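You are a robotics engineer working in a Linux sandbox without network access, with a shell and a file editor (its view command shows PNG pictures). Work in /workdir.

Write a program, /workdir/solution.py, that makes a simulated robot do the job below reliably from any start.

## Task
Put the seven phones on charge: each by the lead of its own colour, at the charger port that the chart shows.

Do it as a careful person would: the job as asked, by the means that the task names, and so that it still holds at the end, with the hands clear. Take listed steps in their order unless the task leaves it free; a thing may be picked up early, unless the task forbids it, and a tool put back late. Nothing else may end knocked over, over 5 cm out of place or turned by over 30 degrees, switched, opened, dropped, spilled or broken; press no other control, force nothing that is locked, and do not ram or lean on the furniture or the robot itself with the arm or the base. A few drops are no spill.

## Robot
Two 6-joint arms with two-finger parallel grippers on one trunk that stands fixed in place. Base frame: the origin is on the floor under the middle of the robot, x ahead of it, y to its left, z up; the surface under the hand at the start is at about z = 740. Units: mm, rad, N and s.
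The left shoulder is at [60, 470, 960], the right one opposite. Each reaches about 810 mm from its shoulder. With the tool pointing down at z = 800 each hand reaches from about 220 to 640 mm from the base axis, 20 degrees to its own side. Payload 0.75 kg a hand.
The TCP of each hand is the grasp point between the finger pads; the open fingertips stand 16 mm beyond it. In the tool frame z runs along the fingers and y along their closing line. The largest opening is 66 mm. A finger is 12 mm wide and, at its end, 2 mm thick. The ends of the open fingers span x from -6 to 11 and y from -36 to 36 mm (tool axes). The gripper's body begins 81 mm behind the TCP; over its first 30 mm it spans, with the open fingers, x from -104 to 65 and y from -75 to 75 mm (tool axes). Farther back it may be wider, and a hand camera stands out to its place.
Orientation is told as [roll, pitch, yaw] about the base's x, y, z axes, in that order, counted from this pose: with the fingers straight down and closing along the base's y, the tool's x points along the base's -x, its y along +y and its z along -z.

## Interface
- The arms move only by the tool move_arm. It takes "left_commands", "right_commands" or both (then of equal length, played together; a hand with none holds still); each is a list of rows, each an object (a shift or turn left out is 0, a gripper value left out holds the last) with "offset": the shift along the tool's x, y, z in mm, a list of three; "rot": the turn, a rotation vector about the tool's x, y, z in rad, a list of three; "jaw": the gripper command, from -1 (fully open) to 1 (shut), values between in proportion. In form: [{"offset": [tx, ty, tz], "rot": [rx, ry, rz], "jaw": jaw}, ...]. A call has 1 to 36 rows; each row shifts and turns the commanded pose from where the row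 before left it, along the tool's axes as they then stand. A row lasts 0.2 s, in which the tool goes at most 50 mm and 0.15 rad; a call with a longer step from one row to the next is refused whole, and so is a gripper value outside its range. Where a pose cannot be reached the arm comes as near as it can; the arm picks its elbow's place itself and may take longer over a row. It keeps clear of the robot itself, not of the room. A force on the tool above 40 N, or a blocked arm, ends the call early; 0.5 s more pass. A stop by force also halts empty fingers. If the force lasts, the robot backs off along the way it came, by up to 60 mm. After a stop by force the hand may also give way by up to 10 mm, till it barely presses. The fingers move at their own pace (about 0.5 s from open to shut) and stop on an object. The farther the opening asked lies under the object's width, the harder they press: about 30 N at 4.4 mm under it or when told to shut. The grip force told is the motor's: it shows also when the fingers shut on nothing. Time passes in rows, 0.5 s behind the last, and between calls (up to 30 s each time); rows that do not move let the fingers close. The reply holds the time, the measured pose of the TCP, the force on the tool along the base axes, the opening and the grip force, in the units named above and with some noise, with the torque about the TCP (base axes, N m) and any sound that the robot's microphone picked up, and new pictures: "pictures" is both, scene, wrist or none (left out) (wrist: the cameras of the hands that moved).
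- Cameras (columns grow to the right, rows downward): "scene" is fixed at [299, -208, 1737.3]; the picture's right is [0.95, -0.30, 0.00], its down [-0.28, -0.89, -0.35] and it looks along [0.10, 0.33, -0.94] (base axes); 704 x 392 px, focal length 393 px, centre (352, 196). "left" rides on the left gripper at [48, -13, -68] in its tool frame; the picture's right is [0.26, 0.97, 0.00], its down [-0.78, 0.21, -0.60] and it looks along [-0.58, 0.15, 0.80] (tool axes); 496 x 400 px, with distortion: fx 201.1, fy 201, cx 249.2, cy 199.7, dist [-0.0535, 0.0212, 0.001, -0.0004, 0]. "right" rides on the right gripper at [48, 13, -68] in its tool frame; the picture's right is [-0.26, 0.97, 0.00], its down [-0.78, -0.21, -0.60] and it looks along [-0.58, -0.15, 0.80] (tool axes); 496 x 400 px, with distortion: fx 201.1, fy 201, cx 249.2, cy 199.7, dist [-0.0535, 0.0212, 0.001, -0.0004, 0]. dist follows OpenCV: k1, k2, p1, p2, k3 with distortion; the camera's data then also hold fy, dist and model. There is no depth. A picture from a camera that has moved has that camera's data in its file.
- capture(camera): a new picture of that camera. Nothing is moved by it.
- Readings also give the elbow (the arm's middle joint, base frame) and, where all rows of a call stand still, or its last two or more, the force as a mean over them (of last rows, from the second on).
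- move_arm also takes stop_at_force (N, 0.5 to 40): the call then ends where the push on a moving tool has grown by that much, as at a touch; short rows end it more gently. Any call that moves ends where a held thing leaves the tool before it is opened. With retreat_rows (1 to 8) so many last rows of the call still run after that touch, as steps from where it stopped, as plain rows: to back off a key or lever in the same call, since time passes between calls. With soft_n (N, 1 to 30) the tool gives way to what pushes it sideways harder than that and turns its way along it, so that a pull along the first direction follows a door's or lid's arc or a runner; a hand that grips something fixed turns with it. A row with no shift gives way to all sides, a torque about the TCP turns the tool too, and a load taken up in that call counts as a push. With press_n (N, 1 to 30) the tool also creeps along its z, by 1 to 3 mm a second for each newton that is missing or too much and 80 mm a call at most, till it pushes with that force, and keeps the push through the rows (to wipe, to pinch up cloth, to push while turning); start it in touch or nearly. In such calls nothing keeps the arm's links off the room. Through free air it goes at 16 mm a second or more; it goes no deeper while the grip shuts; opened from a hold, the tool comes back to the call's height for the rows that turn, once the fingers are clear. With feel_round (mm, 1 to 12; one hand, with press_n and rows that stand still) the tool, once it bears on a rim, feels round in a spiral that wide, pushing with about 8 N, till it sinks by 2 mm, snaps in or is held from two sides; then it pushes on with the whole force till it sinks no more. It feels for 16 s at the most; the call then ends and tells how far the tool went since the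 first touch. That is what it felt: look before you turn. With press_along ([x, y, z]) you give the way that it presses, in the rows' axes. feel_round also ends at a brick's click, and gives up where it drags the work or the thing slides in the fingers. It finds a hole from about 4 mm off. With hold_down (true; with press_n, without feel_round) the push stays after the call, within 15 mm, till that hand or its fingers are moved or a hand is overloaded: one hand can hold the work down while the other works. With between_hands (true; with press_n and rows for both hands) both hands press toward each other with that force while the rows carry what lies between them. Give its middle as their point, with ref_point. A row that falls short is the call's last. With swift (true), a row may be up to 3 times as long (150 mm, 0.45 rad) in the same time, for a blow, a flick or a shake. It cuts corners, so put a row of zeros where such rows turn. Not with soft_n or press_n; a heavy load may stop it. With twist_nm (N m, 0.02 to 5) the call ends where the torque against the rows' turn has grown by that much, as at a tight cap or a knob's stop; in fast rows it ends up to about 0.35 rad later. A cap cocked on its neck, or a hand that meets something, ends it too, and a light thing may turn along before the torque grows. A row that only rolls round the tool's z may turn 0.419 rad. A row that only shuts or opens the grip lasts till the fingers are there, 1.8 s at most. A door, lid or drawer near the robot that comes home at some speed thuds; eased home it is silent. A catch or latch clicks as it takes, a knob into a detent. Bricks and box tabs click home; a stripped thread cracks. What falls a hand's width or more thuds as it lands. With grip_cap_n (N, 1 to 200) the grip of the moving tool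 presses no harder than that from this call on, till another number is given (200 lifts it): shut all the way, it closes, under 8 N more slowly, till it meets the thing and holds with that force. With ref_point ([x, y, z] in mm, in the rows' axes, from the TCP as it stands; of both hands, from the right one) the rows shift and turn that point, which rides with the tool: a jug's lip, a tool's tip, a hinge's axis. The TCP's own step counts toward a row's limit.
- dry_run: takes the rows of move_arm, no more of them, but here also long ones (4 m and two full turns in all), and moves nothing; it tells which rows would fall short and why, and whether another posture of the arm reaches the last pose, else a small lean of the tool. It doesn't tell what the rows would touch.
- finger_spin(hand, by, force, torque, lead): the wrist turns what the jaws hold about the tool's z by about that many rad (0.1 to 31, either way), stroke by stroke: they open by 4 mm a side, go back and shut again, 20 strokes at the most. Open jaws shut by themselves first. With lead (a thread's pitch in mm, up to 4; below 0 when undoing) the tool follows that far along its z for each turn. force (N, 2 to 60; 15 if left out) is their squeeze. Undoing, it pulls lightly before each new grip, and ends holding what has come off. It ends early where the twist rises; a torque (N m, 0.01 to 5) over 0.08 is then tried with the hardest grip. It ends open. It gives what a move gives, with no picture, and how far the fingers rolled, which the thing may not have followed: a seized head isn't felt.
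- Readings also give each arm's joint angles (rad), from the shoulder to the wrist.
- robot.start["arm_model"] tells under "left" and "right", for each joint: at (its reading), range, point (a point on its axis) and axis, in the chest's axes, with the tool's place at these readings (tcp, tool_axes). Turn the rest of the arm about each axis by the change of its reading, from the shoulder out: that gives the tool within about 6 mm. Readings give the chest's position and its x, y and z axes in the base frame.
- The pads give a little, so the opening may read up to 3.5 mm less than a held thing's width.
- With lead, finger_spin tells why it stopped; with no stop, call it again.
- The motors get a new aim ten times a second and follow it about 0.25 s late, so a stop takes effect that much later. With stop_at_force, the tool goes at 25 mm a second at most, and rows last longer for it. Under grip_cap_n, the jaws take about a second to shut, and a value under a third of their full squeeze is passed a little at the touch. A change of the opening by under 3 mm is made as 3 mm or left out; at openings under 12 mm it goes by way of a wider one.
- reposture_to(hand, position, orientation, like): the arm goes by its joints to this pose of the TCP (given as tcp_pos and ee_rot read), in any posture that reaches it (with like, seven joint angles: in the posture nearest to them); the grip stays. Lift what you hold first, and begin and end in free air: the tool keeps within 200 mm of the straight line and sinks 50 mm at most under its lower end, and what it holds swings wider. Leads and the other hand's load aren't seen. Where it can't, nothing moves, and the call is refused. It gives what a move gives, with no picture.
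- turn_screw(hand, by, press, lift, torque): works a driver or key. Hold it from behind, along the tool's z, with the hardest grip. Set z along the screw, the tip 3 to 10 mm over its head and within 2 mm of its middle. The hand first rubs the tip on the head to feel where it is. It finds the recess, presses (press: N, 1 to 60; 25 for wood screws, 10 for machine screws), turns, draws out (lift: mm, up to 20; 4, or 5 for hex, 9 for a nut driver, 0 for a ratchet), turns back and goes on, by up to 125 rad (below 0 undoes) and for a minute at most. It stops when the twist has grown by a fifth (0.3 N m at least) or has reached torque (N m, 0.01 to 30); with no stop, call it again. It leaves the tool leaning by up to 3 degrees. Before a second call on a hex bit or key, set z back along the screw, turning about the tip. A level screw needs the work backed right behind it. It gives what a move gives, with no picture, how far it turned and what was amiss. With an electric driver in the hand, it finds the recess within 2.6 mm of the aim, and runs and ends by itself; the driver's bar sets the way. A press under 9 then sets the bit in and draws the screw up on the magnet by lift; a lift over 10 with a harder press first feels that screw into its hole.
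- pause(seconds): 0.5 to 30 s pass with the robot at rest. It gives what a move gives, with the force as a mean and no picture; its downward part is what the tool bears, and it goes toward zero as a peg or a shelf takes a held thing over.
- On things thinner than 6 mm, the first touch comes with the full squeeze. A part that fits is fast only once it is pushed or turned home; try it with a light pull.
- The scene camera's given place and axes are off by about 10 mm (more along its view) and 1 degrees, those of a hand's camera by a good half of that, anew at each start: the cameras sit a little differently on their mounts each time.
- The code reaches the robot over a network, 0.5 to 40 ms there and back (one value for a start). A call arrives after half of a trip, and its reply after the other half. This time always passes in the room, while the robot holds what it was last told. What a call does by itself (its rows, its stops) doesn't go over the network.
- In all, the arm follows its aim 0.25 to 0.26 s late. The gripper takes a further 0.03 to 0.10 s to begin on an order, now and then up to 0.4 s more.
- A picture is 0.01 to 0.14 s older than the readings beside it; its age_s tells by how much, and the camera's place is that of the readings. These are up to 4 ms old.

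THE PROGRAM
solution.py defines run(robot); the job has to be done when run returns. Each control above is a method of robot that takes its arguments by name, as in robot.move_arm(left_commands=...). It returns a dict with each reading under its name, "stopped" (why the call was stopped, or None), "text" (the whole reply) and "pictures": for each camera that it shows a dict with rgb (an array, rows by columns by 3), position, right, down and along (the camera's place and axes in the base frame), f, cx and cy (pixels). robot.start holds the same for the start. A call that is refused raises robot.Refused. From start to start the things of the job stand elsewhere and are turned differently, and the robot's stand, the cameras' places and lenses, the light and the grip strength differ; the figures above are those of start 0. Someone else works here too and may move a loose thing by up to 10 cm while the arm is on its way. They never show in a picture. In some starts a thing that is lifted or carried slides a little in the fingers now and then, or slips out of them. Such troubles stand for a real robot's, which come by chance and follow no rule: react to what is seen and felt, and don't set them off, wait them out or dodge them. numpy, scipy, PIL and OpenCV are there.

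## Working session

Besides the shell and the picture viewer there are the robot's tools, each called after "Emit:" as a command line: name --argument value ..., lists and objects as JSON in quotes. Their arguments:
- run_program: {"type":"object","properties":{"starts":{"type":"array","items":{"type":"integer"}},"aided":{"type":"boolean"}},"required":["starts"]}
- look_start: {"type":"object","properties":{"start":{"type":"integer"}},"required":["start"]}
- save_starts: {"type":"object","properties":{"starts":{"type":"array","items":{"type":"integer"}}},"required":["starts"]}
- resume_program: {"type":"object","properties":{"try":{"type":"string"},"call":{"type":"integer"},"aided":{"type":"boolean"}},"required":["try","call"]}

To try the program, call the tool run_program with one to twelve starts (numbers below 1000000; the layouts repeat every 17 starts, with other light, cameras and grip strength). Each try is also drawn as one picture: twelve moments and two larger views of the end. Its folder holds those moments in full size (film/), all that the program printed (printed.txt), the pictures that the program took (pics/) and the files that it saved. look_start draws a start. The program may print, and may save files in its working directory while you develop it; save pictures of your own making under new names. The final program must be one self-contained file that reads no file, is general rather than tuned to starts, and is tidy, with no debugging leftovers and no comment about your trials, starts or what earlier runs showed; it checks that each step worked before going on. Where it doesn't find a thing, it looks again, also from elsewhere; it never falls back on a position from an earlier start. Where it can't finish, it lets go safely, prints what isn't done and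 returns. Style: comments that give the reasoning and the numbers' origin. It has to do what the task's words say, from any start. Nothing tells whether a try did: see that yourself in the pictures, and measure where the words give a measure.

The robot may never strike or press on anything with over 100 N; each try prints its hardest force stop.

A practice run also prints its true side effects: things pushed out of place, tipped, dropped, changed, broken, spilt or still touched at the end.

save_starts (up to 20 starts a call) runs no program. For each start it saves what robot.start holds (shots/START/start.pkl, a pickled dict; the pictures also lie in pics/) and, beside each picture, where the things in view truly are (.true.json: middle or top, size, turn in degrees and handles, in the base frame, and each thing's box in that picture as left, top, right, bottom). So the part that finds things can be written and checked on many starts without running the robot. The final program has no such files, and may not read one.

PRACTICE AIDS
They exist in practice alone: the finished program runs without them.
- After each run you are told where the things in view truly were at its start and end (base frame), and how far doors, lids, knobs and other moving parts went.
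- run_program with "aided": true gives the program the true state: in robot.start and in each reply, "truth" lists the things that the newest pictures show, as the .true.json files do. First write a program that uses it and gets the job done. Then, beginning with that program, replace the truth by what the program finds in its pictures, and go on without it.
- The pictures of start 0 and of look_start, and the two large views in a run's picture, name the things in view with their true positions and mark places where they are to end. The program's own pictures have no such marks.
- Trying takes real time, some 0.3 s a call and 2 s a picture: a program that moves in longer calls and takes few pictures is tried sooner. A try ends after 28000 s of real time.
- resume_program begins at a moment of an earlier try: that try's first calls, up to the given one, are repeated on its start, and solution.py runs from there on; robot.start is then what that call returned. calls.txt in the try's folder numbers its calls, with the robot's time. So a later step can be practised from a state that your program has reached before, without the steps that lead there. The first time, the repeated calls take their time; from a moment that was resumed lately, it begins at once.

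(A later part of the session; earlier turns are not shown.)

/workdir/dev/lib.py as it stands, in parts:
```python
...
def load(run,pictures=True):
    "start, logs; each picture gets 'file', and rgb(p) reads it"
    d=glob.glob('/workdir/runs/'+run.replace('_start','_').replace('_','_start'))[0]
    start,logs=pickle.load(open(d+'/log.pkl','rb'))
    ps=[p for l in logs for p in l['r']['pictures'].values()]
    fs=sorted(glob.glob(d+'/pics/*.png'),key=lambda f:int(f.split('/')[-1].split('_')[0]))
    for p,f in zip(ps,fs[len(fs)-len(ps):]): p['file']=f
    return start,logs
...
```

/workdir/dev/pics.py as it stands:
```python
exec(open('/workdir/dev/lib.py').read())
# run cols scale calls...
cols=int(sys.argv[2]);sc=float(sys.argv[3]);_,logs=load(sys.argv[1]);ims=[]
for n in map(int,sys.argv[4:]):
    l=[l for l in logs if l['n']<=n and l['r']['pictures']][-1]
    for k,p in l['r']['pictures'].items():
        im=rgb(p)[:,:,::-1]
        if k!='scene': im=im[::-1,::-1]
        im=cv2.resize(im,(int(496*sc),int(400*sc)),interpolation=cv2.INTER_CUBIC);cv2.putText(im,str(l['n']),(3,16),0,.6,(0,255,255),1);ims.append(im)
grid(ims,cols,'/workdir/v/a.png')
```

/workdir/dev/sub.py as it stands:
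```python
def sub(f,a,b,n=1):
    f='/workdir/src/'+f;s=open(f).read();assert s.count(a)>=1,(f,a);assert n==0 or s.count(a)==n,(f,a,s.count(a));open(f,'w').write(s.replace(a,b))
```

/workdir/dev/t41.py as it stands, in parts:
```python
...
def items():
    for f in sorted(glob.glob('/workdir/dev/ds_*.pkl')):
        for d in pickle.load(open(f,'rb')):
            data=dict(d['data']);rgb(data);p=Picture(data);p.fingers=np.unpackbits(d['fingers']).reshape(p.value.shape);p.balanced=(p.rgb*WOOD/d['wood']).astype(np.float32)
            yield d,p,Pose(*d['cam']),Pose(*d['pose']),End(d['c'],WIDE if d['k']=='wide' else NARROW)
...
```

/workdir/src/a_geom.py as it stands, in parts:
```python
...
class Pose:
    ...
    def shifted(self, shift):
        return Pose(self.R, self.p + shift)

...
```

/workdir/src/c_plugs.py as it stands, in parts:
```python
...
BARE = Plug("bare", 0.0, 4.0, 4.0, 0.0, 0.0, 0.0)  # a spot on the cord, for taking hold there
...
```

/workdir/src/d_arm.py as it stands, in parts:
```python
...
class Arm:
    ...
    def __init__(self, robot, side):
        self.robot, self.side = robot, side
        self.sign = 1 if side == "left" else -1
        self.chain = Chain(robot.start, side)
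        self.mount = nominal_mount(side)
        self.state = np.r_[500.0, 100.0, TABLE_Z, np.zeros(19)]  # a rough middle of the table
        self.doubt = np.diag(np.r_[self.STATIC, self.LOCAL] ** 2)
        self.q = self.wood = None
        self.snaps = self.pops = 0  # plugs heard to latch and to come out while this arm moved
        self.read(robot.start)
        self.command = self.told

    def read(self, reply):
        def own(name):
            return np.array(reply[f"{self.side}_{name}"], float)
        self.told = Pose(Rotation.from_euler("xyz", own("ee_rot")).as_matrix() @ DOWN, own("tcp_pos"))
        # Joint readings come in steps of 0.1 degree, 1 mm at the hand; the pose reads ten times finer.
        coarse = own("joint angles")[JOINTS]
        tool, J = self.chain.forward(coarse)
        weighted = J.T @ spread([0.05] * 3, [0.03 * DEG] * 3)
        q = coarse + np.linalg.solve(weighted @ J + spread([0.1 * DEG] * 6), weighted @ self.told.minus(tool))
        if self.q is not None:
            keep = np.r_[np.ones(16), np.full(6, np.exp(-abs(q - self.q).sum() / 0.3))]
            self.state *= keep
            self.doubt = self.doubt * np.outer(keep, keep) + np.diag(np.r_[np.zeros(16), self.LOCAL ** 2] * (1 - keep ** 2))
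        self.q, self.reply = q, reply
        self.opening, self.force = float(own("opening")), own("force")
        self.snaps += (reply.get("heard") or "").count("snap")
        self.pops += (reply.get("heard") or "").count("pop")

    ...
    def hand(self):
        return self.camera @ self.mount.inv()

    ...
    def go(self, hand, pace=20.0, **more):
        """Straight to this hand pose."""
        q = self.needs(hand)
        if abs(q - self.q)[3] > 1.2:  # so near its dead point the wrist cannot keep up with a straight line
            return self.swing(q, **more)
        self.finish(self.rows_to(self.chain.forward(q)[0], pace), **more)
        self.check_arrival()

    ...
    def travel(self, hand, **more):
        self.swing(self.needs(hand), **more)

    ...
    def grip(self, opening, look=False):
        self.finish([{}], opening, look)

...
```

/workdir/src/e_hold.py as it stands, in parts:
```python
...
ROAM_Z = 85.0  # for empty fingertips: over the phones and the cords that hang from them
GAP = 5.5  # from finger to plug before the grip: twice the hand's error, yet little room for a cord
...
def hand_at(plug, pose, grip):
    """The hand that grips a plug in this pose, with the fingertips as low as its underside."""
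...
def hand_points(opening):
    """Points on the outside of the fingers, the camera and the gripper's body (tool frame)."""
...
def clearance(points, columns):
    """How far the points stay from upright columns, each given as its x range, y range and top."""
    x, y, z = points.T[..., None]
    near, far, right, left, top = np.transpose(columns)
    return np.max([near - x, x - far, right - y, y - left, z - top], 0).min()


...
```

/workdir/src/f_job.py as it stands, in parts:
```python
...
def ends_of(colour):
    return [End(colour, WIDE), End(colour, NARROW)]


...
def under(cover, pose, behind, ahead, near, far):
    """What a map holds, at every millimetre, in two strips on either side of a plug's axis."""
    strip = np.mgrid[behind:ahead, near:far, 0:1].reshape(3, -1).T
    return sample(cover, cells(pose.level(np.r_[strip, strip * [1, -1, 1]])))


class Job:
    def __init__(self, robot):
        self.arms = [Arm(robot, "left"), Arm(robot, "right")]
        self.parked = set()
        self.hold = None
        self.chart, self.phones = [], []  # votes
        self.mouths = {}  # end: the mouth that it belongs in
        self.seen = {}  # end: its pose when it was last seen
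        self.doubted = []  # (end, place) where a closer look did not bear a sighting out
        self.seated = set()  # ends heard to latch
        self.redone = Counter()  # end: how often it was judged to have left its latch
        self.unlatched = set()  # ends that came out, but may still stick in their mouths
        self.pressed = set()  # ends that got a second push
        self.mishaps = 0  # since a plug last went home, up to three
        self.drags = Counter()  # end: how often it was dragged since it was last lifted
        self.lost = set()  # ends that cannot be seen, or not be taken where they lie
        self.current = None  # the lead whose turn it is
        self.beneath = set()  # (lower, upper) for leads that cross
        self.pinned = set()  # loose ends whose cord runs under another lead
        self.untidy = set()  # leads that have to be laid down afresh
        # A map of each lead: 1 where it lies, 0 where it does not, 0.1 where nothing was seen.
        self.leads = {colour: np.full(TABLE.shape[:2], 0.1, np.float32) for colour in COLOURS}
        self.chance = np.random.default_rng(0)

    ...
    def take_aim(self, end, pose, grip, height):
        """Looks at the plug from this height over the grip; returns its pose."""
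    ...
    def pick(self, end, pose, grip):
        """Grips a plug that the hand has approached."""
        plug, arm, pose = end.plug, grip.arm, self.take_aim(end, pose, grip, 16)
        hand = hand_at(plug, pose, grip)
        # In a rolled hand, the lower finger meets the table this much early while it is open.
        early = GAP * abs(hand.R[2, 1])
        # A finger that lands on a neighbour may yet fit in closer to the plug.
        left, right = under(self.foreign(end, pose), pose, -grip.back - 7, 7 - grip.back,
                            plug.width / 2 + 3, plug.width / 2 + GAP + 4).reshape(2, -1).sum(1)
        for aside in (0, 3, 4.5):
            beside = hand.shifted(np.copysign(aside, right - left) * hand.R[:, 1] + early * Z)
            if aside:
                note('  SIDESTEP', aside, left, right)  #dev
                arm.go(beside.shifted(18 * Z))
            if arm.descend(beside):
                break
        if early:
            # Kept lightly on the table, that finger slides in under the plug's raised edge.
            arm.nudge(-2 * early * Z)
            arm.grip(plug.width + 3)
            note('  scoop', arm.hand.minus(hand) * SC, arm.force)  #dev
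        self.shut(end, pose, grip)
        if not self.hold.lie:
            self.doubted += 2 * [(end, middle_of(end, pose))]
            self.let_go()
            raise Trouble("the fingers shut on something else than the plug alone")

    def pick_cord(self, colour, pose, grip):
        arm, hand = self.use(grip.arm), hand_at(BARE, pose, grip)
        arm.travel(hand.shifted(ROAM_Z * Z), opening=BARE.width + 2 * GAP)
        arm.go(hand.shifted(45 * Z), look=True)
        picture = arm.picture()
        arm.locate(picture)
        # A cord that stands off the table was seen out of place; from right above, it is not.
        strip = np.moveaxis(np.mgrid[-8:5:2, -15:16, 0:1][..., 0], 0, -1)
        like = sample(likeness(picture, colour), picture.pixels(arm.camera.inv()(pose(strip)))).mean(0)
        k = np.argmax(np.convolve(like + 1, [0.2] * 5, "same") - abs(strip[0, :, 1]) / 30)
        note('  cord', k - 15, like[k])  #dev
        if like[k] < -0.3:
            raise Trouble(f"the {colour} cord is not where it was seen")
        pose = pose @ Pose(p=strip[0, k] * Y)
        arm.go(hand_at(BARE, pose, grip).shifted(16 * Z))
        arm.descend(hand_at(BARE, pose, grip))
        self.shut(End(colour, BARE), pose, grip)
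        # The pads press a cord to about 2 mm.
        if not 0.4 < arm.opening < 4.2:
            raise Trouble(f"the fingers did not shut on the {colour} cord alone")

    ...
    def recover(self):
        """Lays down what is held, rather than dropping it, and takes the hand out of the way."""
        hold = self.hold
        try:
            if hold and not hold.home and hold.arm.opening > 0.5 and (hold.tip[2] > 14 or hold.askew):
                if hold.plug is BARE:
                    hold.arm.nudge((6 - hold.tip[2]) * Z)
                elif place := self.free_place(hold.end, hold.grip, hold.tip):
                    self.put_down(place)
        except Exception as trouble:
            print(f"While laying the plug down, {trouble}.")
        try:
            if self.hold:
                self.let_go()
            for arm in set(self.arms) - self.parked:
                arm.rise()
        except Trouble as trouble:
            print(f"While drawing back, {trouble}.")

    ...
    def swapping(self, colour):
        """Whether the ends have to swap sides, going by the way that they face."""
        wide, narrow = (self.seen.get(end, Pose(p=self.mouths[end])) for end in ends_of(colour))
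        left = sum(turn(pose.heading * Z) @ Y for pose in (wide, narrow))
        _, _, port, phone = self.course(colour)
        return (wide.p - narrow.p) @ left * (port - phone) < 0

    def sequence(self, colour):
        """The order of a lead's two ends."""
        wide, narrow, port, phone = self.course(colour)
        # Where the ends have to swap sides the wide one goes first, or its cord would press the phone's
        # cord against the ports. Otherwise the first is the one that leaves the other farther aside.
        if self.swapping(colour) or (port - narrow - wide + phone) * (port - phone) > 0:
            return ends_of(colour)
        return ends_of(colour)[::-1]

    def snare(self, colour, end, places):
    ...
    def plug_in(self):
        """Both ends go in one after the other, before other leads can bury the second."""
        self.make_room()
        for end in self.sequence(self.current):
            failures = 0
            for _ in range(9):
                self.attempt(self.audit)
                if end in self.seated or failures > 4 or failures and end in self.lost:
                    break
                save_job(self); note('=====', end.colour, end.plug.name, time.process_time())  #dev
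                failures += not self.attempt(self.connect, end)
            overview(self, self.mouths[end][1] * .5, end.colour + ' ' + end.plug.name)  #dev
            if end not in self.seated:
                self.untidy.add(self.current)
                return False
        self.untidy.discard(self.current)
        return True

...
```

```bash
cd /workdir; for d in runs/03[1-9]_start*; do grep -E "^#[0-9]+   (cord|shut) " $d/notes.txt 2>/dev/null | awk -v d=${d#runs/} '$2=="cord"{c=$3" "$4;k=1;next} k{print $3,$4,d,$1,"cord",c,$5,$6,$7,$8;k=0}'; done | sort -n | awk '{print}' | cut -c1-90 | head -70; python dev/pics.py 039_168 3 1 394 419 444
```

```text
0.00 18.40 033_start117 #520 cord 0 0.74 [ 1.17 -0.44 7.48
0.00 23.00 039_start162 #539 cord -4 0.40 [ 0.09 0.69 2.84
0.00 24.60 033_start125 #45 cord -1 0.99 [ 0.86 1.74 6.17
0.00 25.20 039_start162 #1015 cord -9 0.80 [ 0.99 0.26 0.38
0.00 25.30 039_start162 #566 cord 10 1.00 [-0.23 -0.9 0.78 0.64
0.00 25.70 039_start168 #1100 cord -13 0.12 [-0.66 -1.45 0.89 -1.09
0.00 29.90 039_start168 #450 cord 2 0.96 [-2.29 0.02 1.12 0.17
0.00 32.50 039_start168 #400 cord 1 1.00 [-0.6 1.02 1.04 0.21
0.00 32.80 033_start106 #458 cord -5 0.98 [-0.32 -0.07 0.63 0.5
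0.30 32.10 033_start110 #617 cord 3 1.00 [-0.46 1.2 1.15 -0.51
0.40 32.90 039_start168 #425 cord -1 1.00 [ 0.1 -1.51 1.11
0.70 32.30 033_start111 #1047 cord -1 1.00 [-6.47 -2.11 0.24 0.48
0.80 32.90 039_start168 #926 cord 10 0.89 [ 0.61 2.63 1.01
1.00 33.60 035_start106 #11 cord -1 1.00 [-0.62 0.01 0.25 -0.36
1.10 32.90 032_start110 #269 cord 1 0.99 [-2.21 -0.95 1.69 -0.62
1.10 33.10 032_start104 #308 cord 4 1.00 [-0.04 -1.22 0.52 0.51
1.20 30.60 032_start114 #285 cord 0 1.00 [ 0.42 0.63 0.64
1.20 33.00 039_start168 #1250 cord 1 1.00 [ 0.58 0.26 1.34
1.30 32.70 033_start111 #177 cord 0 0.54 [-0.21 -0.48 1.96 -0.08
1.30 32.80 033_start106 #166 cord 0 1.00 [-1.43 -1.75 0.16 -0.19
1.30 32.80 033_start111 #1337 cord 0 0.37 [-1.51 0.69 0.87 0.84
1.30 32.80 033_start111 #41 cord 0 1.00 [-3.38 -1.8 1.61 -0.32
1.30 32.90 033_start124 #884 cord -3 1.00 [-0.36 -0.63 1.23 1.1
1.30 33.20 033_start106 #1114 cord 0 1.00 [ 0.13 -0.58 0.56
1.30 33.20 033_start111 #782 cord 0 0.37 [-1.56 -0.83 0.68 -0.6
1.40 30.30 039_start162 #446 cord -1 1.00 [-1.47 -0.23 0.21 0.61
1.40 31.20 033_start114 #539 cord 0 1.00 [-0.41 0.37 -0.02 -0.99
1.40 32.50 033_start110 #720 cord 0 1.00 [-1.55 3.52 1.9 0.17
1.40 33.00 033_start104 #203 cord 1 1.00 [-0.8 1.29 0.57 -0.1
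1.40 33.20 033_start124 #43 cord 0 1.00 [-3.68 3.49 1.34 -0.11
1.40 33.50 033_start104 #391 cord -1 1.00 [-0.56 -0.2 0.52 0.23
1.50 29.60 039_start157 #630 cord 0 0.98 [-0.2 -1.91 0.88 0.3
1.50 30.10 039_start157 #397 cord 0 1.00 [ 0.78 -2.95 0.35
1.50 32.70 039_start168 #1288 cord 0 1.00 [-3.91 3.25 0.8 -0.52
1.50 33.10 039_start168 #795 cord -1 1.00 [-1.28 1. 1.27 -0.52
1.60 25.80 033_start108 #94 cord -1 1.00 [-0.24 -0.07 0.75 -0.38
1.60 27.40 039_start159 #79 cord 0 1.00 [-0.88 -2. 0.92 -1.
1.60 32.10 039_start166 #207 cord 0 1.00 [ 0.04 0.22 0.61
1.60 32.50 033_start125 #726 cord 0 1.00 [-1.64 0.02 0.42 -1.11
1.60 32.50 039_start165 #564 cord 0 1.00 [-0.7 3.17 0.49 -0.65
1.60 32.60 039_start161 #576 cord 0 1.00 [-1.78 0.03 0.37 0.95
1.60 33.10 033_start124 #595 cord 0 1.00 [-0.21 4.08 1.37 -0.11
1.60 33.20 039_start168 #245 cord 0 1.00 [-0.58 1.16 0.94 -0.14
1.60 33.40 033_start125 #631 cord 1 1.00 [-1.18 0.47 0.14 1.14
1.70 24.70 033_start117 #366 cord 0 1.00 [ 0.31 2.51 0.85
1.70 32.60 032_start111 #337 cord 0 1.00 [-0.29 -3.15 0.16 -0.3
1.70 32.70 033_start110 #443 cord 0 1.00 [-0.24 1.48 1.49 0.02
1.70 32.90 039_start168 #593 cord 0 1.00 [-1.53 -0.1 1.18 0.06
1.70 33.00 032_start103 #288 cord -1 1.00 [-0.33 -0.68 1.52 -0.77
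1.70 33.20 033_start111 #209 cord 0 1.00 [-0.44 1.66 1.67 0.25
1.70 33.20 039_start168 #1067 cord 1 1.00 [-2.18 4.77 0.76 -0.67
1.70 33.50 033_start111 #974 cord 0 1.00 [-1.66 0.06 0.3 0.58
1.80 27.20 039_start158 #556 cord 0 0.81 [-4.83 -0.57 1.35 -0.24
1.80 27.90 039_start155 #531 cord -1 1.00 [-1.27 -0.39 0.87 0.45
1.80 28.10 039_start158 #323 cord 1 1.00 [-4.25 1.96 0.46 -1.19
1.80 32.90 033_start106 #374 cord -3 0.98 [ 0.51 -0.38 1.27
1.80 33.00 032_start106 #285 cord 0 1.00 [-1.89 1.07 0.95 0.73
1.80 33.20 033_start106 #267 cord 0 1.00 [-0.41 0.33 0.01 -0.03
1.80 33.50 033_start124 #544 cord -1 1.00 [-1.17 5.07 2. -0.1
1.90 26.00 033_start108 #60 cord -1 1.00 [-0.6 1.47 0.68 -0.44
1.90 27.60 033_start132 #573 cord 0 1.00 [ 0.03 0.7 1.29
1.90 32.70 033_start124 #317 cord 0 1.00 [-0.54 -0.35 1.6 -0.81
1.90 33.20 039_start165 #546 cord 0 1.00 [ 0.3 3.48 0.57
1.90 33.30 039_start165 #453 cord 0 1.00 [-0.46 -0.31 0.69 -0.75
2.00 24.80 033_start117 #814 cord 0 1.00 [ 0.63 -3.13 1.91
2.00 27.90 033_start132 #522 cord 0 1.00 [-0.22 0.24 0.2 -0.4
2.00 29.70 039_start157 #484 cord 0 1.00 [-0.12 0.71 0.09 -0.28
2.00 30.20 039_start162 #216 cord 0 1.00 [-1.37 -1.14 1.54 -0.26
2.00 30.90 033_start114 #521 cord 0 1.00 [-1.09 -1. -0.06 -0.77
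2.00 31.00 032_start114 #154 cord 0 1.00 [-0.28 0.59 0.28 -0.1
```

View /workdir/v/a.png

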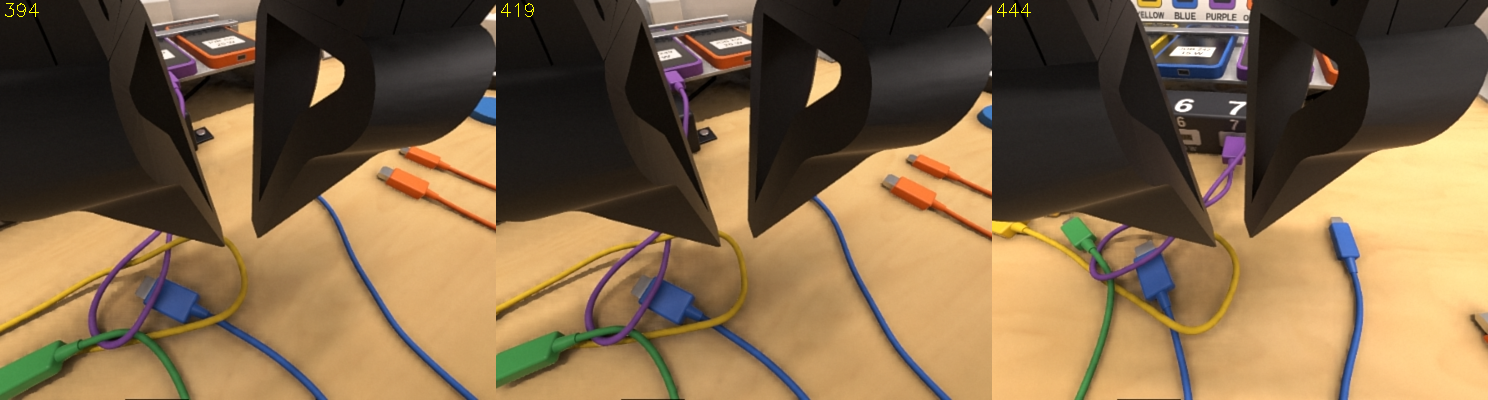

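```bash
cd /workdir; cat > dev/t90.py <<'EOF'
import pickle,glob,numpy as np
for d in sorted(glob.glob('/workdir/runs/039*')+glob.glob('/workdir/runs/033*')):
    start,logs=pickle.load(open(d+'/log.pkl','rb'))
    for s in('left','right'):
        v=np.array([(l['r'][s+'_opening'],l['r'][s+'_grasp_force']) for l in logs]);h=v[(v[:,1]>12)]
        if len(h): print(d[-12:],s,'max',h[:,1].max(),'held 5/50%',np.percentile(h[h[:,0]>.45,1],[5,50]).round(1),'shut',(h[h[:,0]<=.45,1]/h[:,1].max()).round(2)[:14])
EOF
python dev/t90.py | awk 'NR%4==0 || /shut \[0/'; python dev/pics.py 039_162 3 1 533 560 1009; cp v/a.png v/b.png;  python dev/pics.py 039_168 3 1 920 1094 1116; python -c "
import cv2,numpy as np;cv2.imwrite('v/a.png',np.vstack([cv2.imread('v/b.png'),cv2.imread('v/a.png')]))"
```

```text
033_start106 right max 33.8 held 5/50% [32.5 33.1] shut [0.97]
033_start110 left max 33.9 held 5/50% [32.5 33. ] shut [0.74 0.95]
033_start110 right max 33.7 held 5/50% [32.5 33. ] shut []
033_start111 right max 34.0 held 5/50% [32.4 33. ] shut [0.94 0.93 0.94 0.94 0.94 0.95]
033_start113 right max 27.8 held 5/50% [26.4 27.1] shut []
033_start117 left max 25.9 held 5/50% [24.5 25. ] shut [0.67 0.68 0.68]
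033_start117 right max 25.9 held 5/50% [24.6 25. ] shut [0.71]
033_start124 right max 33.8 held 5/50% [32.6 33. ] shut []
033_start125 left max 33.9 held 5/50% [32.5 33. ] shut [0.73]
033_start132 right max 28.9 held 5/50% [27.6 28. ] shut []
039_start155 right max 28.7 held 5/50% [27.4 28. ] shut []
039_start158 right max 28.5 held 5/50% [27.5 28. ] shut []
039_start160 right max 32.9 held 5/50% [31.5 32. ] shut []
039_start162 left max 30.7 held 5/50% [29.6 30. ] shut [0.73 0.73 0.74]
039_start162 right max 30.7 held 5/50% [29.4 30. ] shut [0.75 0.82 0.82]
039_start165 right max 33.7 held 5/50% [32.5 33. ] shut []
039_start168 left max 34.0 held 5/50% [32.5 33. ] shut [0.76]
039_start168 right max 33.6 held 5/50% [32.5 33. ] shut [0.97 0.98 0.89]
```

View /workdir/v/a.png

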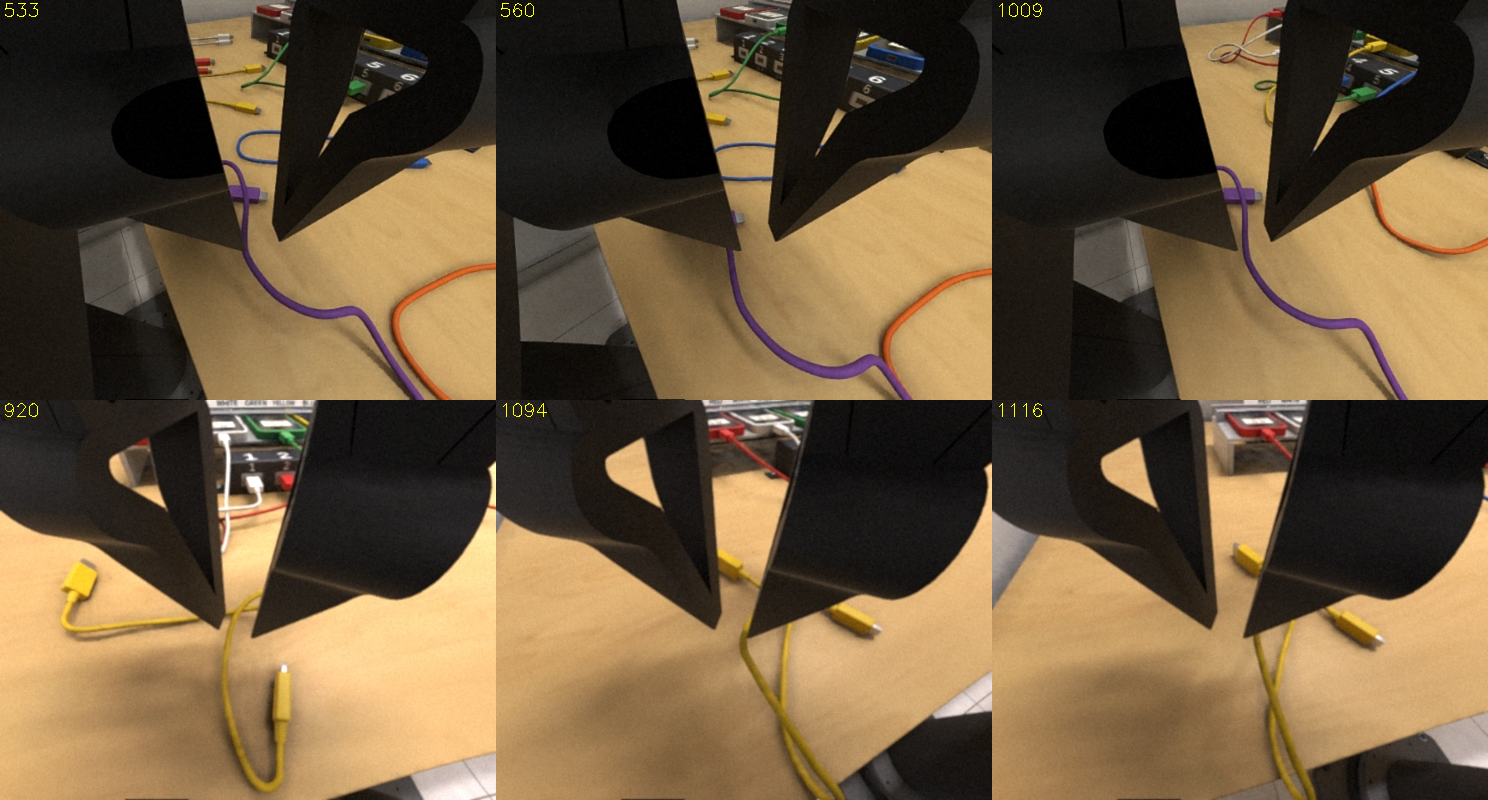

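```bash
cd /workdir; f(){ awk -v a=$2 -v b=$3 '{n=substr($1,2)+0} n>=a&&n<=b' runs/039_start$1/notes.txt | grep -E "=====|  aim | grip | shut | lay |TROUBLE|hemmed|measure" | sed -E 's/aim ([0-9.]+) [0-9]+ \[[^]]*\]/aim \1/; s/(shut [0-9.]+) .*/\1/; s/(measure [0-9.]+) .*/\1/; s/TROUBLE the fingers/T/' | cut -c1-75 | awk '/=====/{printf "\n"} {sub(/^#[0-9]+ +/,"");printf "%s; ",$0}' | tr -s ' ' | cut -c1-520; }; f 162 245 488; echo; f 168 824 915;  f 168 944 1056; f 168 1140 1240; f 168 1306 1440
```

```text
===== purple wide 54.54; hemmed 0 0; grip None; aim 1.00 [-163.91 -75.49 7.69] roll 89.95; aim 1.00 [-164.08 -75.88 8.15] roll 88.90; shut 7.80; lay on its side 22 [-180. -200. 4.38] 0.00 -42.00; 
===== purple wide 57.24; hemmed 0 0; grip (14 0.29 right 30.00 15 0.00); aim 0.54 [-173.57 -206.08 5.9 ] roll -7.89; aim 0.57 [-172.05 -207.2 7.06] roll -4.79; shut 7.80; T are 7.8 mm apart, which is not the plug's width; lay on its side 22 [ -90. -110. 4.38] -14.69 42.00; 
===== purple wide 60.31; hemmed 0 0; grip (14 1.00 right 30.00 18 0.00); aim 0.99 [-93.27 -95.79 9.88] roll 45.41; grip (14 2.41 right 25.00 15 40.00); aim 0.91 [-93.2 -96.46 10.69] roll 46.82; aim 0.92 [-93.56 -96.87 10.77] roll 46.41; shut 16.00; measure 0.91; measure 0.96; 
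===== purple narrow 63.09; hemmed 0 0; grip None; aim 0.15 [-207.03 -303.13 6.63] roll 3.31; aim 0.60 [-205.38 -305.48 8.25] roll -3.59; shut 6.80; lay on its side 78.00 [-150. -320. 4.] 0.00 -42.00; 
===== purple narrow 68.06; hemmed 0 0; grip (14 2.25 right 30.00 21 0.00); aim 0.44 [-141.75 -305.71 7.35] roll 3.99; aim 0.61 [-143.39 -310.58 6.94] roll 2.13; shut 6.80; T are 6.8 mm apart, which is not the plug's width; lay on its side 78.00 [-140. -320. 4.] 10.57 -42.00; 
===== purple narrow 71.19; hemmed 8 0; grip (4.94 2.16 right 20.00 15 0.00); aim 1.00 [-144.15 -307.82 6.18] roll 24.44; grip (14 1.18 right 30.00 12 40.00); aim 0.78 [-144.42 -308.34 7.16] roll 25.44; aim 0.32 [-143.36 -311.18 8.79] roll 29.20; shut 7.50; T are 7.5 mm apart, which is not the plug's width; lay on its side 78.00 [ -70. -240. 4.] 15.12 42.00; 
===== purple narrow 77.27; hemmed 0 0; grip (7.44 2.19 right 20.00 12 0.00); aim 1.00 [ -84.99 -226.54 7.28] roll -78.97; grip None; aim 0.97 [ -84.99 -226.32 6.87] roll -78.72; shut 6.80; T are 6.8 mm apart, which is not the plug's width; lay on its side 78.00 [-110. -210. 4.] 40.95 42.00; 
===== purple narrow 79.17; hemmed 0 0; grip (9.25 3.02 right 25.00 12 0.00); aim 1.00 [-110.76 -208.01 7.52] roll -75.81; grip None; aim 0.98 [-109.89 -207.35 6.3 ] roll -74.72; shut 6.80; T are 6.8 mm apart, which is not the plug's width; lay on its side 78.00 [-150. -220. 4.] -31.55 42.00; 
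===== purple narrow 81.95; hemmed 38 0; shut 1.40; 
===== purple narrow 86.99; hemmed 6 0; grip (14 1.39 right 35.00 12 0.00); aim 0.18 [-210.72 -179.88 4.6 ] roll -5.11; aim 0.24 [-210.28 -180.51 6.32] roll -0.17; shut 13.60; measure 0.21; TROUBLE the plug cannot be made out between the fingers; lay on edge 78.00 [ -70. -310. 4.] 16.37 42.00; 
===== survey 92.99; 


===== yellow narrow 207.55; hemmed 0 0; grip (5.93 1.62 left 15.00 15 0.00); aim 0.85 [-106.11 309.98 5.38] roll -89.26; grip None; aim 0.76 [-106.42 309.84 6.29] roll -89.20; shut 6.90; T are 6.9 mm apart, which is not the plug's width; lay on its side 22 [-60. 320. 4.] 17.37 -42.00; 
===== yellow narrow 209.74; hemmed 0 0; grip (4.95 0.73 left 30.00 15 0.00); aim 0.85 [-61.55 310.46 6.33] roll -89.30; grip None; aim 0.88 [-60.93 310.02 5.64] roll -88.85; shut 6.90; T are 6.9 mm apart, which is not the plug's width; lay on its side 78.00 [-170. 30. 4.] 24.56 -42.00; 
===== yellow narrow 212.05; hemmed 0 0; grip (14 1.55 left 30.00 18 0.00); aim 0.21 [-181.28 12.42 8.63] roll 4.16; aim 0.25 [-179.99 16.04 8.13] roll 9.34; shut 6.80; T are 6.8 mm apart, which is not the plug's width; lay on its side 22 [-180. 150. 4.] -57.19 -42.00; 
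===== yellow narrow 214.29; hemmed 0 0; grip (14 1.64 left 40.00 15 0.00); aim 0.63 [-144.98 263.02 8.12] roll 5.01; aim 0.66 [-145.07 265.99 8.62] roll 5.45; shut 7.80; T are 7.8 mm apart, which is not the plug's width; lay on its side 22 [-130. 300. 4.] -47.71 -42.00; 
===== yellow narrow 217.18; hemmed 0 0; grip (4.03 2.67 left 15.00 12 0.00); aim 0.38 [-124.7 308.15 3.87] roll 3.26; aim 0.35 [-127.15 308.3 5.32] roll 2.28; shut 7.90; T shut on something else than the plug alone; 
===== survey 220.59; 

===== yellow narrow 230.82; hemmed 0 0; grip (13.77 2.16 left 30.00 18 0.00); aim 0.42 [-94.27 305.38 11.05] roll 4.87; aim 0.46 [-95.22 303.46 6.3 ] roll 6.61; shut 7.90; T shut on something else than the plug alone; 
===== yellow narrow 234.41; hemmed 0 0; grip (12.91 1.54 left 30.00 18 0.00); aim 0.50 [-95.67 307.86 9.55] roll -10.18; aim 0.59 [-98.31 309.97 12.49] roll -15.19; shut 7.90; T shut on something else than the plug alone; 
===== yellow narrow 243.11; hemmed 0 0; grip None; TROUBLE neither it nor its cord lies where a hand can take it; 
===== yellow narrow 253.17; hemmed 0 0; grip None; TROUBLE neither it nor its cord lies where a hand can take it; 
===== yellow narrow 263.15; grip None; TROUBLE neither it nor its cord lies where a hand can take it; 
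===== survey 273.18; 

===== yellow narrow 306.06; grip (12.96 2.42 left 25.00 21 0.00); aim 0.38 [-137.54 338.83 5.4 ] roll 1.98; aim 0.51 [-137.01 338.67 1.86] roll 8.20; shut 7.90; T shut on something else than the plug alone; 
===== yellow narrow 308.53; grip (14 1.77 left 40.00 12 0.00); aim 0.85 [-249.67 262.46 6.24] roll -88.14; grip None; aim 0.88 [-250.28 261.65 5.95] roll -87.99; shut 6.80; T are 6.8 mm apart, which is not the plug's width; lay on its side 22 [-150. 140. 4.] 42.62 42.00; 
===== yellow narrow 312.11; hemmed 0 0; grip (14 1.67 left 30.00 21 0.00); aim 0.42 [-154.57 148.66 5.2 ] roll -2.43; aim 0.22 [-156.37 147.12 7.22] roll -2.58; shut 13.20; measure 0.23; TROUBLE the plug cannot be made out between the fingers; lay on edge 78.00 [-180. 50. 4.] 38.10 42.00; 
===== yellow narrow 315.14; hemmed 0 0; grip (9.18 1.88 left 20.00 12 0.00); aim 0.91 [-171.82 33.77 6.88] roll 67.57; grip (7.47 16.41 left 15.00 21 48.00); aim 0.91 [-171.82 33.76 7.35] roll 69.82; aim 0.00 [-171.82 33.76 7.35] roll 69.82; TROUBLE the plug is not where it was seen; 
===== yellow narrow 320.25; hemmed 0 0; grip (9.38 2.02 left 20.00 12 0.00); aim 0.92 [-172.27 32.76 7.08] roll 68.01; grip None; aim 0.96 [-172.39 30.69 6.35] roll 80.26; shut 6.90; T are 6.9 mm apart, which is not the plug's width; lay on its side 22 [-170. 10. 4.] -4.91 42.00; 
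===== survey 325.42; 

===== yellow wide 349.00; hemmed 0 0; grip (14 0.92 left 25.00 15 0.00); aim 0.95 [-203.4 259.53 6.9 ] roll -0.44; aim 0.96 [-203.48 259.84 8.35] roll -0.66; shut 16.00; measure 0.98; measure 0.91; 
===== yellow narrow 351.40; hemmed 115 0; aim 0.60 [-132.81 46.44 3.47] roll -4.56; aim 0.60 [-134.6 44.21 2.13] roll 0.86; shut 11.80; 
===== yellow narrow 357.13; hemmed 0 0; grip (14 0.03 left 30.00 15 0.00); aim 0.91 [-171.94 74.7 7.34] roll -87.14; grip None; aim 0.95 [-171.91 74.22 6.94] roll -87.70; shut 6.80; T are 6.8 mm apart, which is not the plug's width; lay on its side 78.00 [-170. 160. 4.] -11.43 42.00; 
===== yellow narrow 359.76; hemmed 34 0; aim 0.49 [-163.51 159.92 6.14] roll 1.95; aim 0.36 [-163.71 158.48 5.47] roll 4.65; TROUBLE stopped in row 4 (left hand): the force on the tool passed it; 
===== yellow narrow 364.27; hemmed 0 0; grip (14 1.45 left 30.00 18 0.00); aim 0.87 [-152.56 150.54 3.8 ] roll 1.01; aim 0.78 [-153.15 148.37 3.82] roll -1.73; shut 11.90; measure 0.98; measure 0.97; 
===== survey 366.95; 
```

```bash
cd /workdir; cat > dev/t91.py <<'EOF'
import re,glob,cv2,numpy as np,sys
ims=[]
for d in sorted(glob.glob('/workdir/runs/039*')):
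    prev=-9
    for l in open(d+'/notes.txt'):
        m=re.match(r'#(\d+)   aim ([\d.]+)',l)
        if not m: continue
        n=int(m[1]);first=n!=prev+1;prev=n
        if first and float(m[2])<.7:
            im=cv2.imread(glob.glob(d+'/snaps/%04d_*'%n)[0]);cv2.putText(im,d[-3:]+' '+m[2],(3,290),0,.6,(255,255,255),1);ims.append(im)
while len(ims)%6: ims.append(0*ims[0])
cv2.imwrite('v/a.png',np.vstack([np.hstack(ims[i:i+6]) for i in range(0,len(ims),6)]));print(len(ims))
EOF
python dev/t91.py
```

```text
24
```

View /workdir/v/a.png

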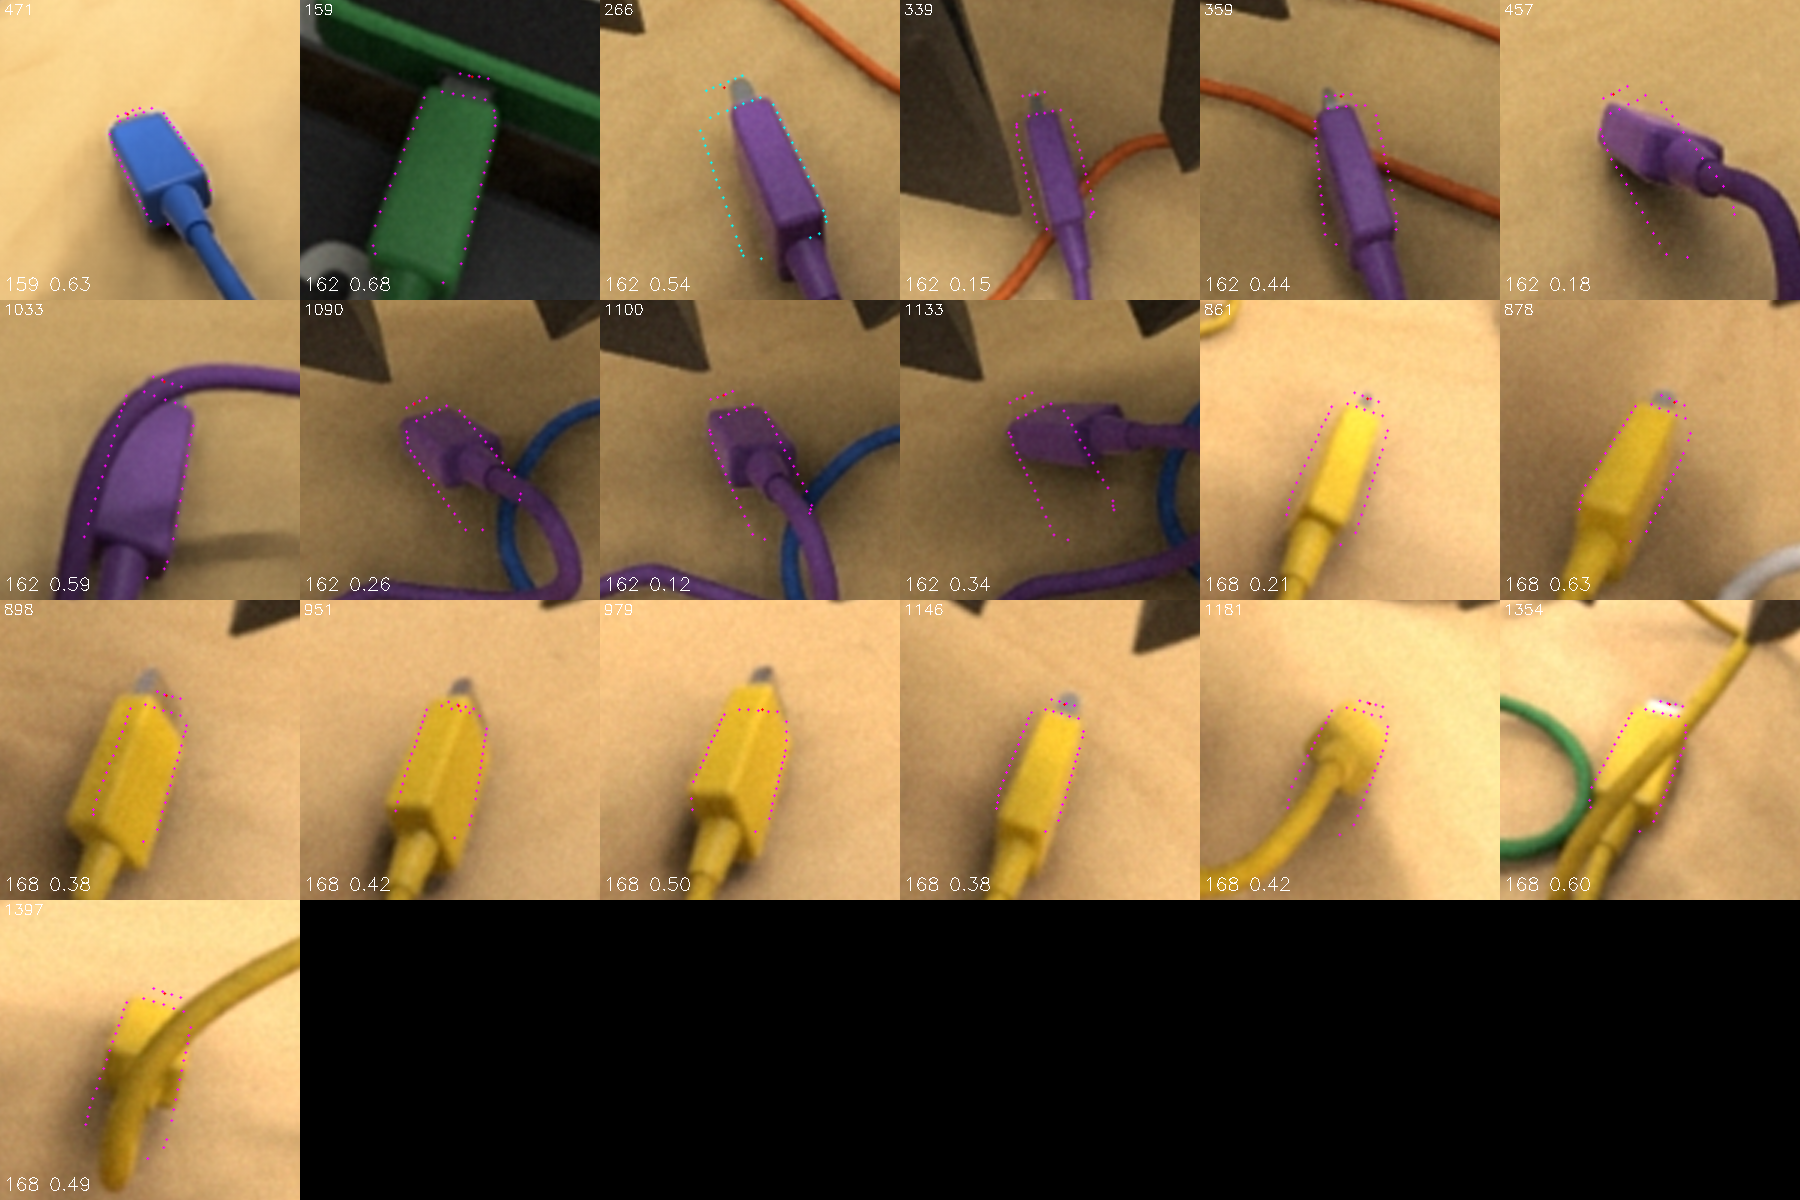

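```bash
cd /workdir; grep -B8 -A3 "TROUBLE" runs/039_start154/notes.txt | cut -c1-130; cat > /tmp/p.py <<'EOF'
exec(open('dev/sub.py').read())
f='d_arm.py'
sub(f,'''        self.snaps = self.pops = 0  #''','''        self.strongest = 0.0  # the hardest grip so far
        self.snaps = self.pops = 0  #''')
sub(f,'''        self.snaps += (reply''','''        # A pinched cord may read as no opening at all, but empty fingers reach only 3/4 of their force.
        self.strongest = max(self.strongest, own("grasp_force"))
        self.holding = self.opening > 0.5 or own("grasp_force") > 0.86 * self.strongest
        self.snaps += (reply''')
f='f_job.py'
sub(f,'''        # The pads press a cord to about 2 mm.
        if not 0.4 < arm.opening < 4.2:''','''        # The pads press a cord to 2 mm or less.
        if not arm.holding or arm.opening > 4.2:''')
sub(f,'''hold.arm.opening > 0.5 and''','''hold.arm.holding and''')
sub(f,'''        arm.travel(hand.shifted(ROAM_Z * Z), opening=BARE.width + 2 * GAP)
        arm.go(hand.shifted(45 * Z), look=True)
''','''        # A kinked cord stands off the table and is easily missed, so after a miss the fingers open wider.
        others = np.max([cover for other, cover in self.leads.items() if other != colour], 0)
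        roomy = under(others, pose, -20, 20, 0, 28).max() < 0.5 and clearance(hand(hand_points(55)), self.columns) > 2
        arm.travel(hand.shifted(ROAM_Z * Z), opening=40 if self.mishaps and roomy else BARE.width + 2 * GAP)
        arm.go(hand.shifted(45 * Z), look=True)
''')
sub(f,'''        # A cord that stands off the table was seen out of place; from right above, it is not.
''','''        # Seen from right above, a cord shows in its true place even where it does not touch the table.
''')
sub(f,'''        plug, arm, pose = end.plug, grip.arm, self.take_aim(end, pose, grip, 16)
''','''        plug, arm = end.plug, grip.arm
        if grip.roll:  # from close up, one of the fingers would hide it
            arm.go(hand_at(plug, pose, grip).shifted(16 * Z))
        else:
            pose = self.take_aim(end, pose, grip, 16)
''')
sub(f,'''        self.untidy = set()  # leads that have to be laid down afresh
''','''        self.untidy = set()  # leads that have to be laid down afresh
        self.turned_about = set()  # leads whose ends are tried in the other order
''')
sub(f,'''        if self.swapping(colour) or (port - narrow - wide + phone) * (port - phone) > 0:
            return ends_of(colour)
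        return ends_of(colour)[::-1]
''','''        wide_first = self.swapping(colour) or (port - narrow - wide + phone) * (port - phone) > 0
        return ends_of(colour)[::1 if wide_first != (colour in self.turned_about) else -1]
''')
sub(f,'''                self.untidy.add(self.current)
                return False
''','''                self.untidy.add(self.current)
                self.turned_about ^= {self.current}
                return False
''')
EOF
python /tmp/p.py; timeout 250 python dev/fake2.py 033_125:32 yellow 2>&1 | cut -c1-150 | tail -3
```

```text
#135   push 4.00 [ 0.49  0.56 -0.03] [-7.9 -4.7  2.9] False False
#136   push 6.00 [ 0.59  0.56 -0.13] [-11.   -4.1   3.3] False False
#137   push 8.00 [ 0.86  0.53 -0.11] [-12.9  -4.6   3.7] False False
#138   push 10.00 [2.31 0.57 0.02] [-16.8  -7.8   3.9] False False
#139   push 12.00 [ 2.39  0.51 -0.13] [-20.9  -9.3   4.3] False False
#140   push 14.00 [5.2  0.39 0.16] [-18.4  -6.5   2.3] False False
#141   push 16.00 [7.36 0.39 0.17] [-26.1 -10.7   5.1] True False
#142   push 20.00 [7.64 0.59 0.01] [-34.9 -14.9   9.1] True False
#143 TROUBLE stopped in row 2 (right hand): the force on the tool passed its limit at 40 N (the readings are from after the stop);
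#146 ===== survey 28.41
#159   covered white narrow red 53 114
#160 beneath (white red) pinned whiten
  down 0.70 [-0.22 -0.21  0.68 -0.13  0.1  -0.11] [ 5.1 -3.3 -1.2]
  shut 2 0.10 [-0.22 -0.21  0.68 -0.13  0.1  -0.11]
True 3.093496799468994
```

```bash
cd /workdir && ls && cat dev/final.sh && cat dev/mk.sh && wc -l src/*
```

```text
dev
old
pics
runs
shots
solution.py
src
start0
v
#!/bin/bash
cd /workdir; cat src/[a-y]_*.py | grep -v '#dev$' | sed 's/#final //' > solution.py; python -c "import ast;ast.parse(open('solution.py').read())"
#!/bin/bash
# dev build: dev/mk.sh 'RESUME="..."' 'OVERVIEW=True'
cd /workdir; cat src/[a-y]_*.py dev/devbase.py > solution.py; for l in "$@"; do echo "$l" >> solution.py; done; python -c "import ast;ast.parse(open('solution.py').read())"
   222 src/a_geom.py
   166 src/b_station.py
    52 src/c_hand.py
   281 src/c_plugs.py
    51 src/c_tags.py
   297 src/d_arm.py
   223 src/e_hold.py
   983 src/f_job.py
    18 src/g_run.py
  2293 total
```

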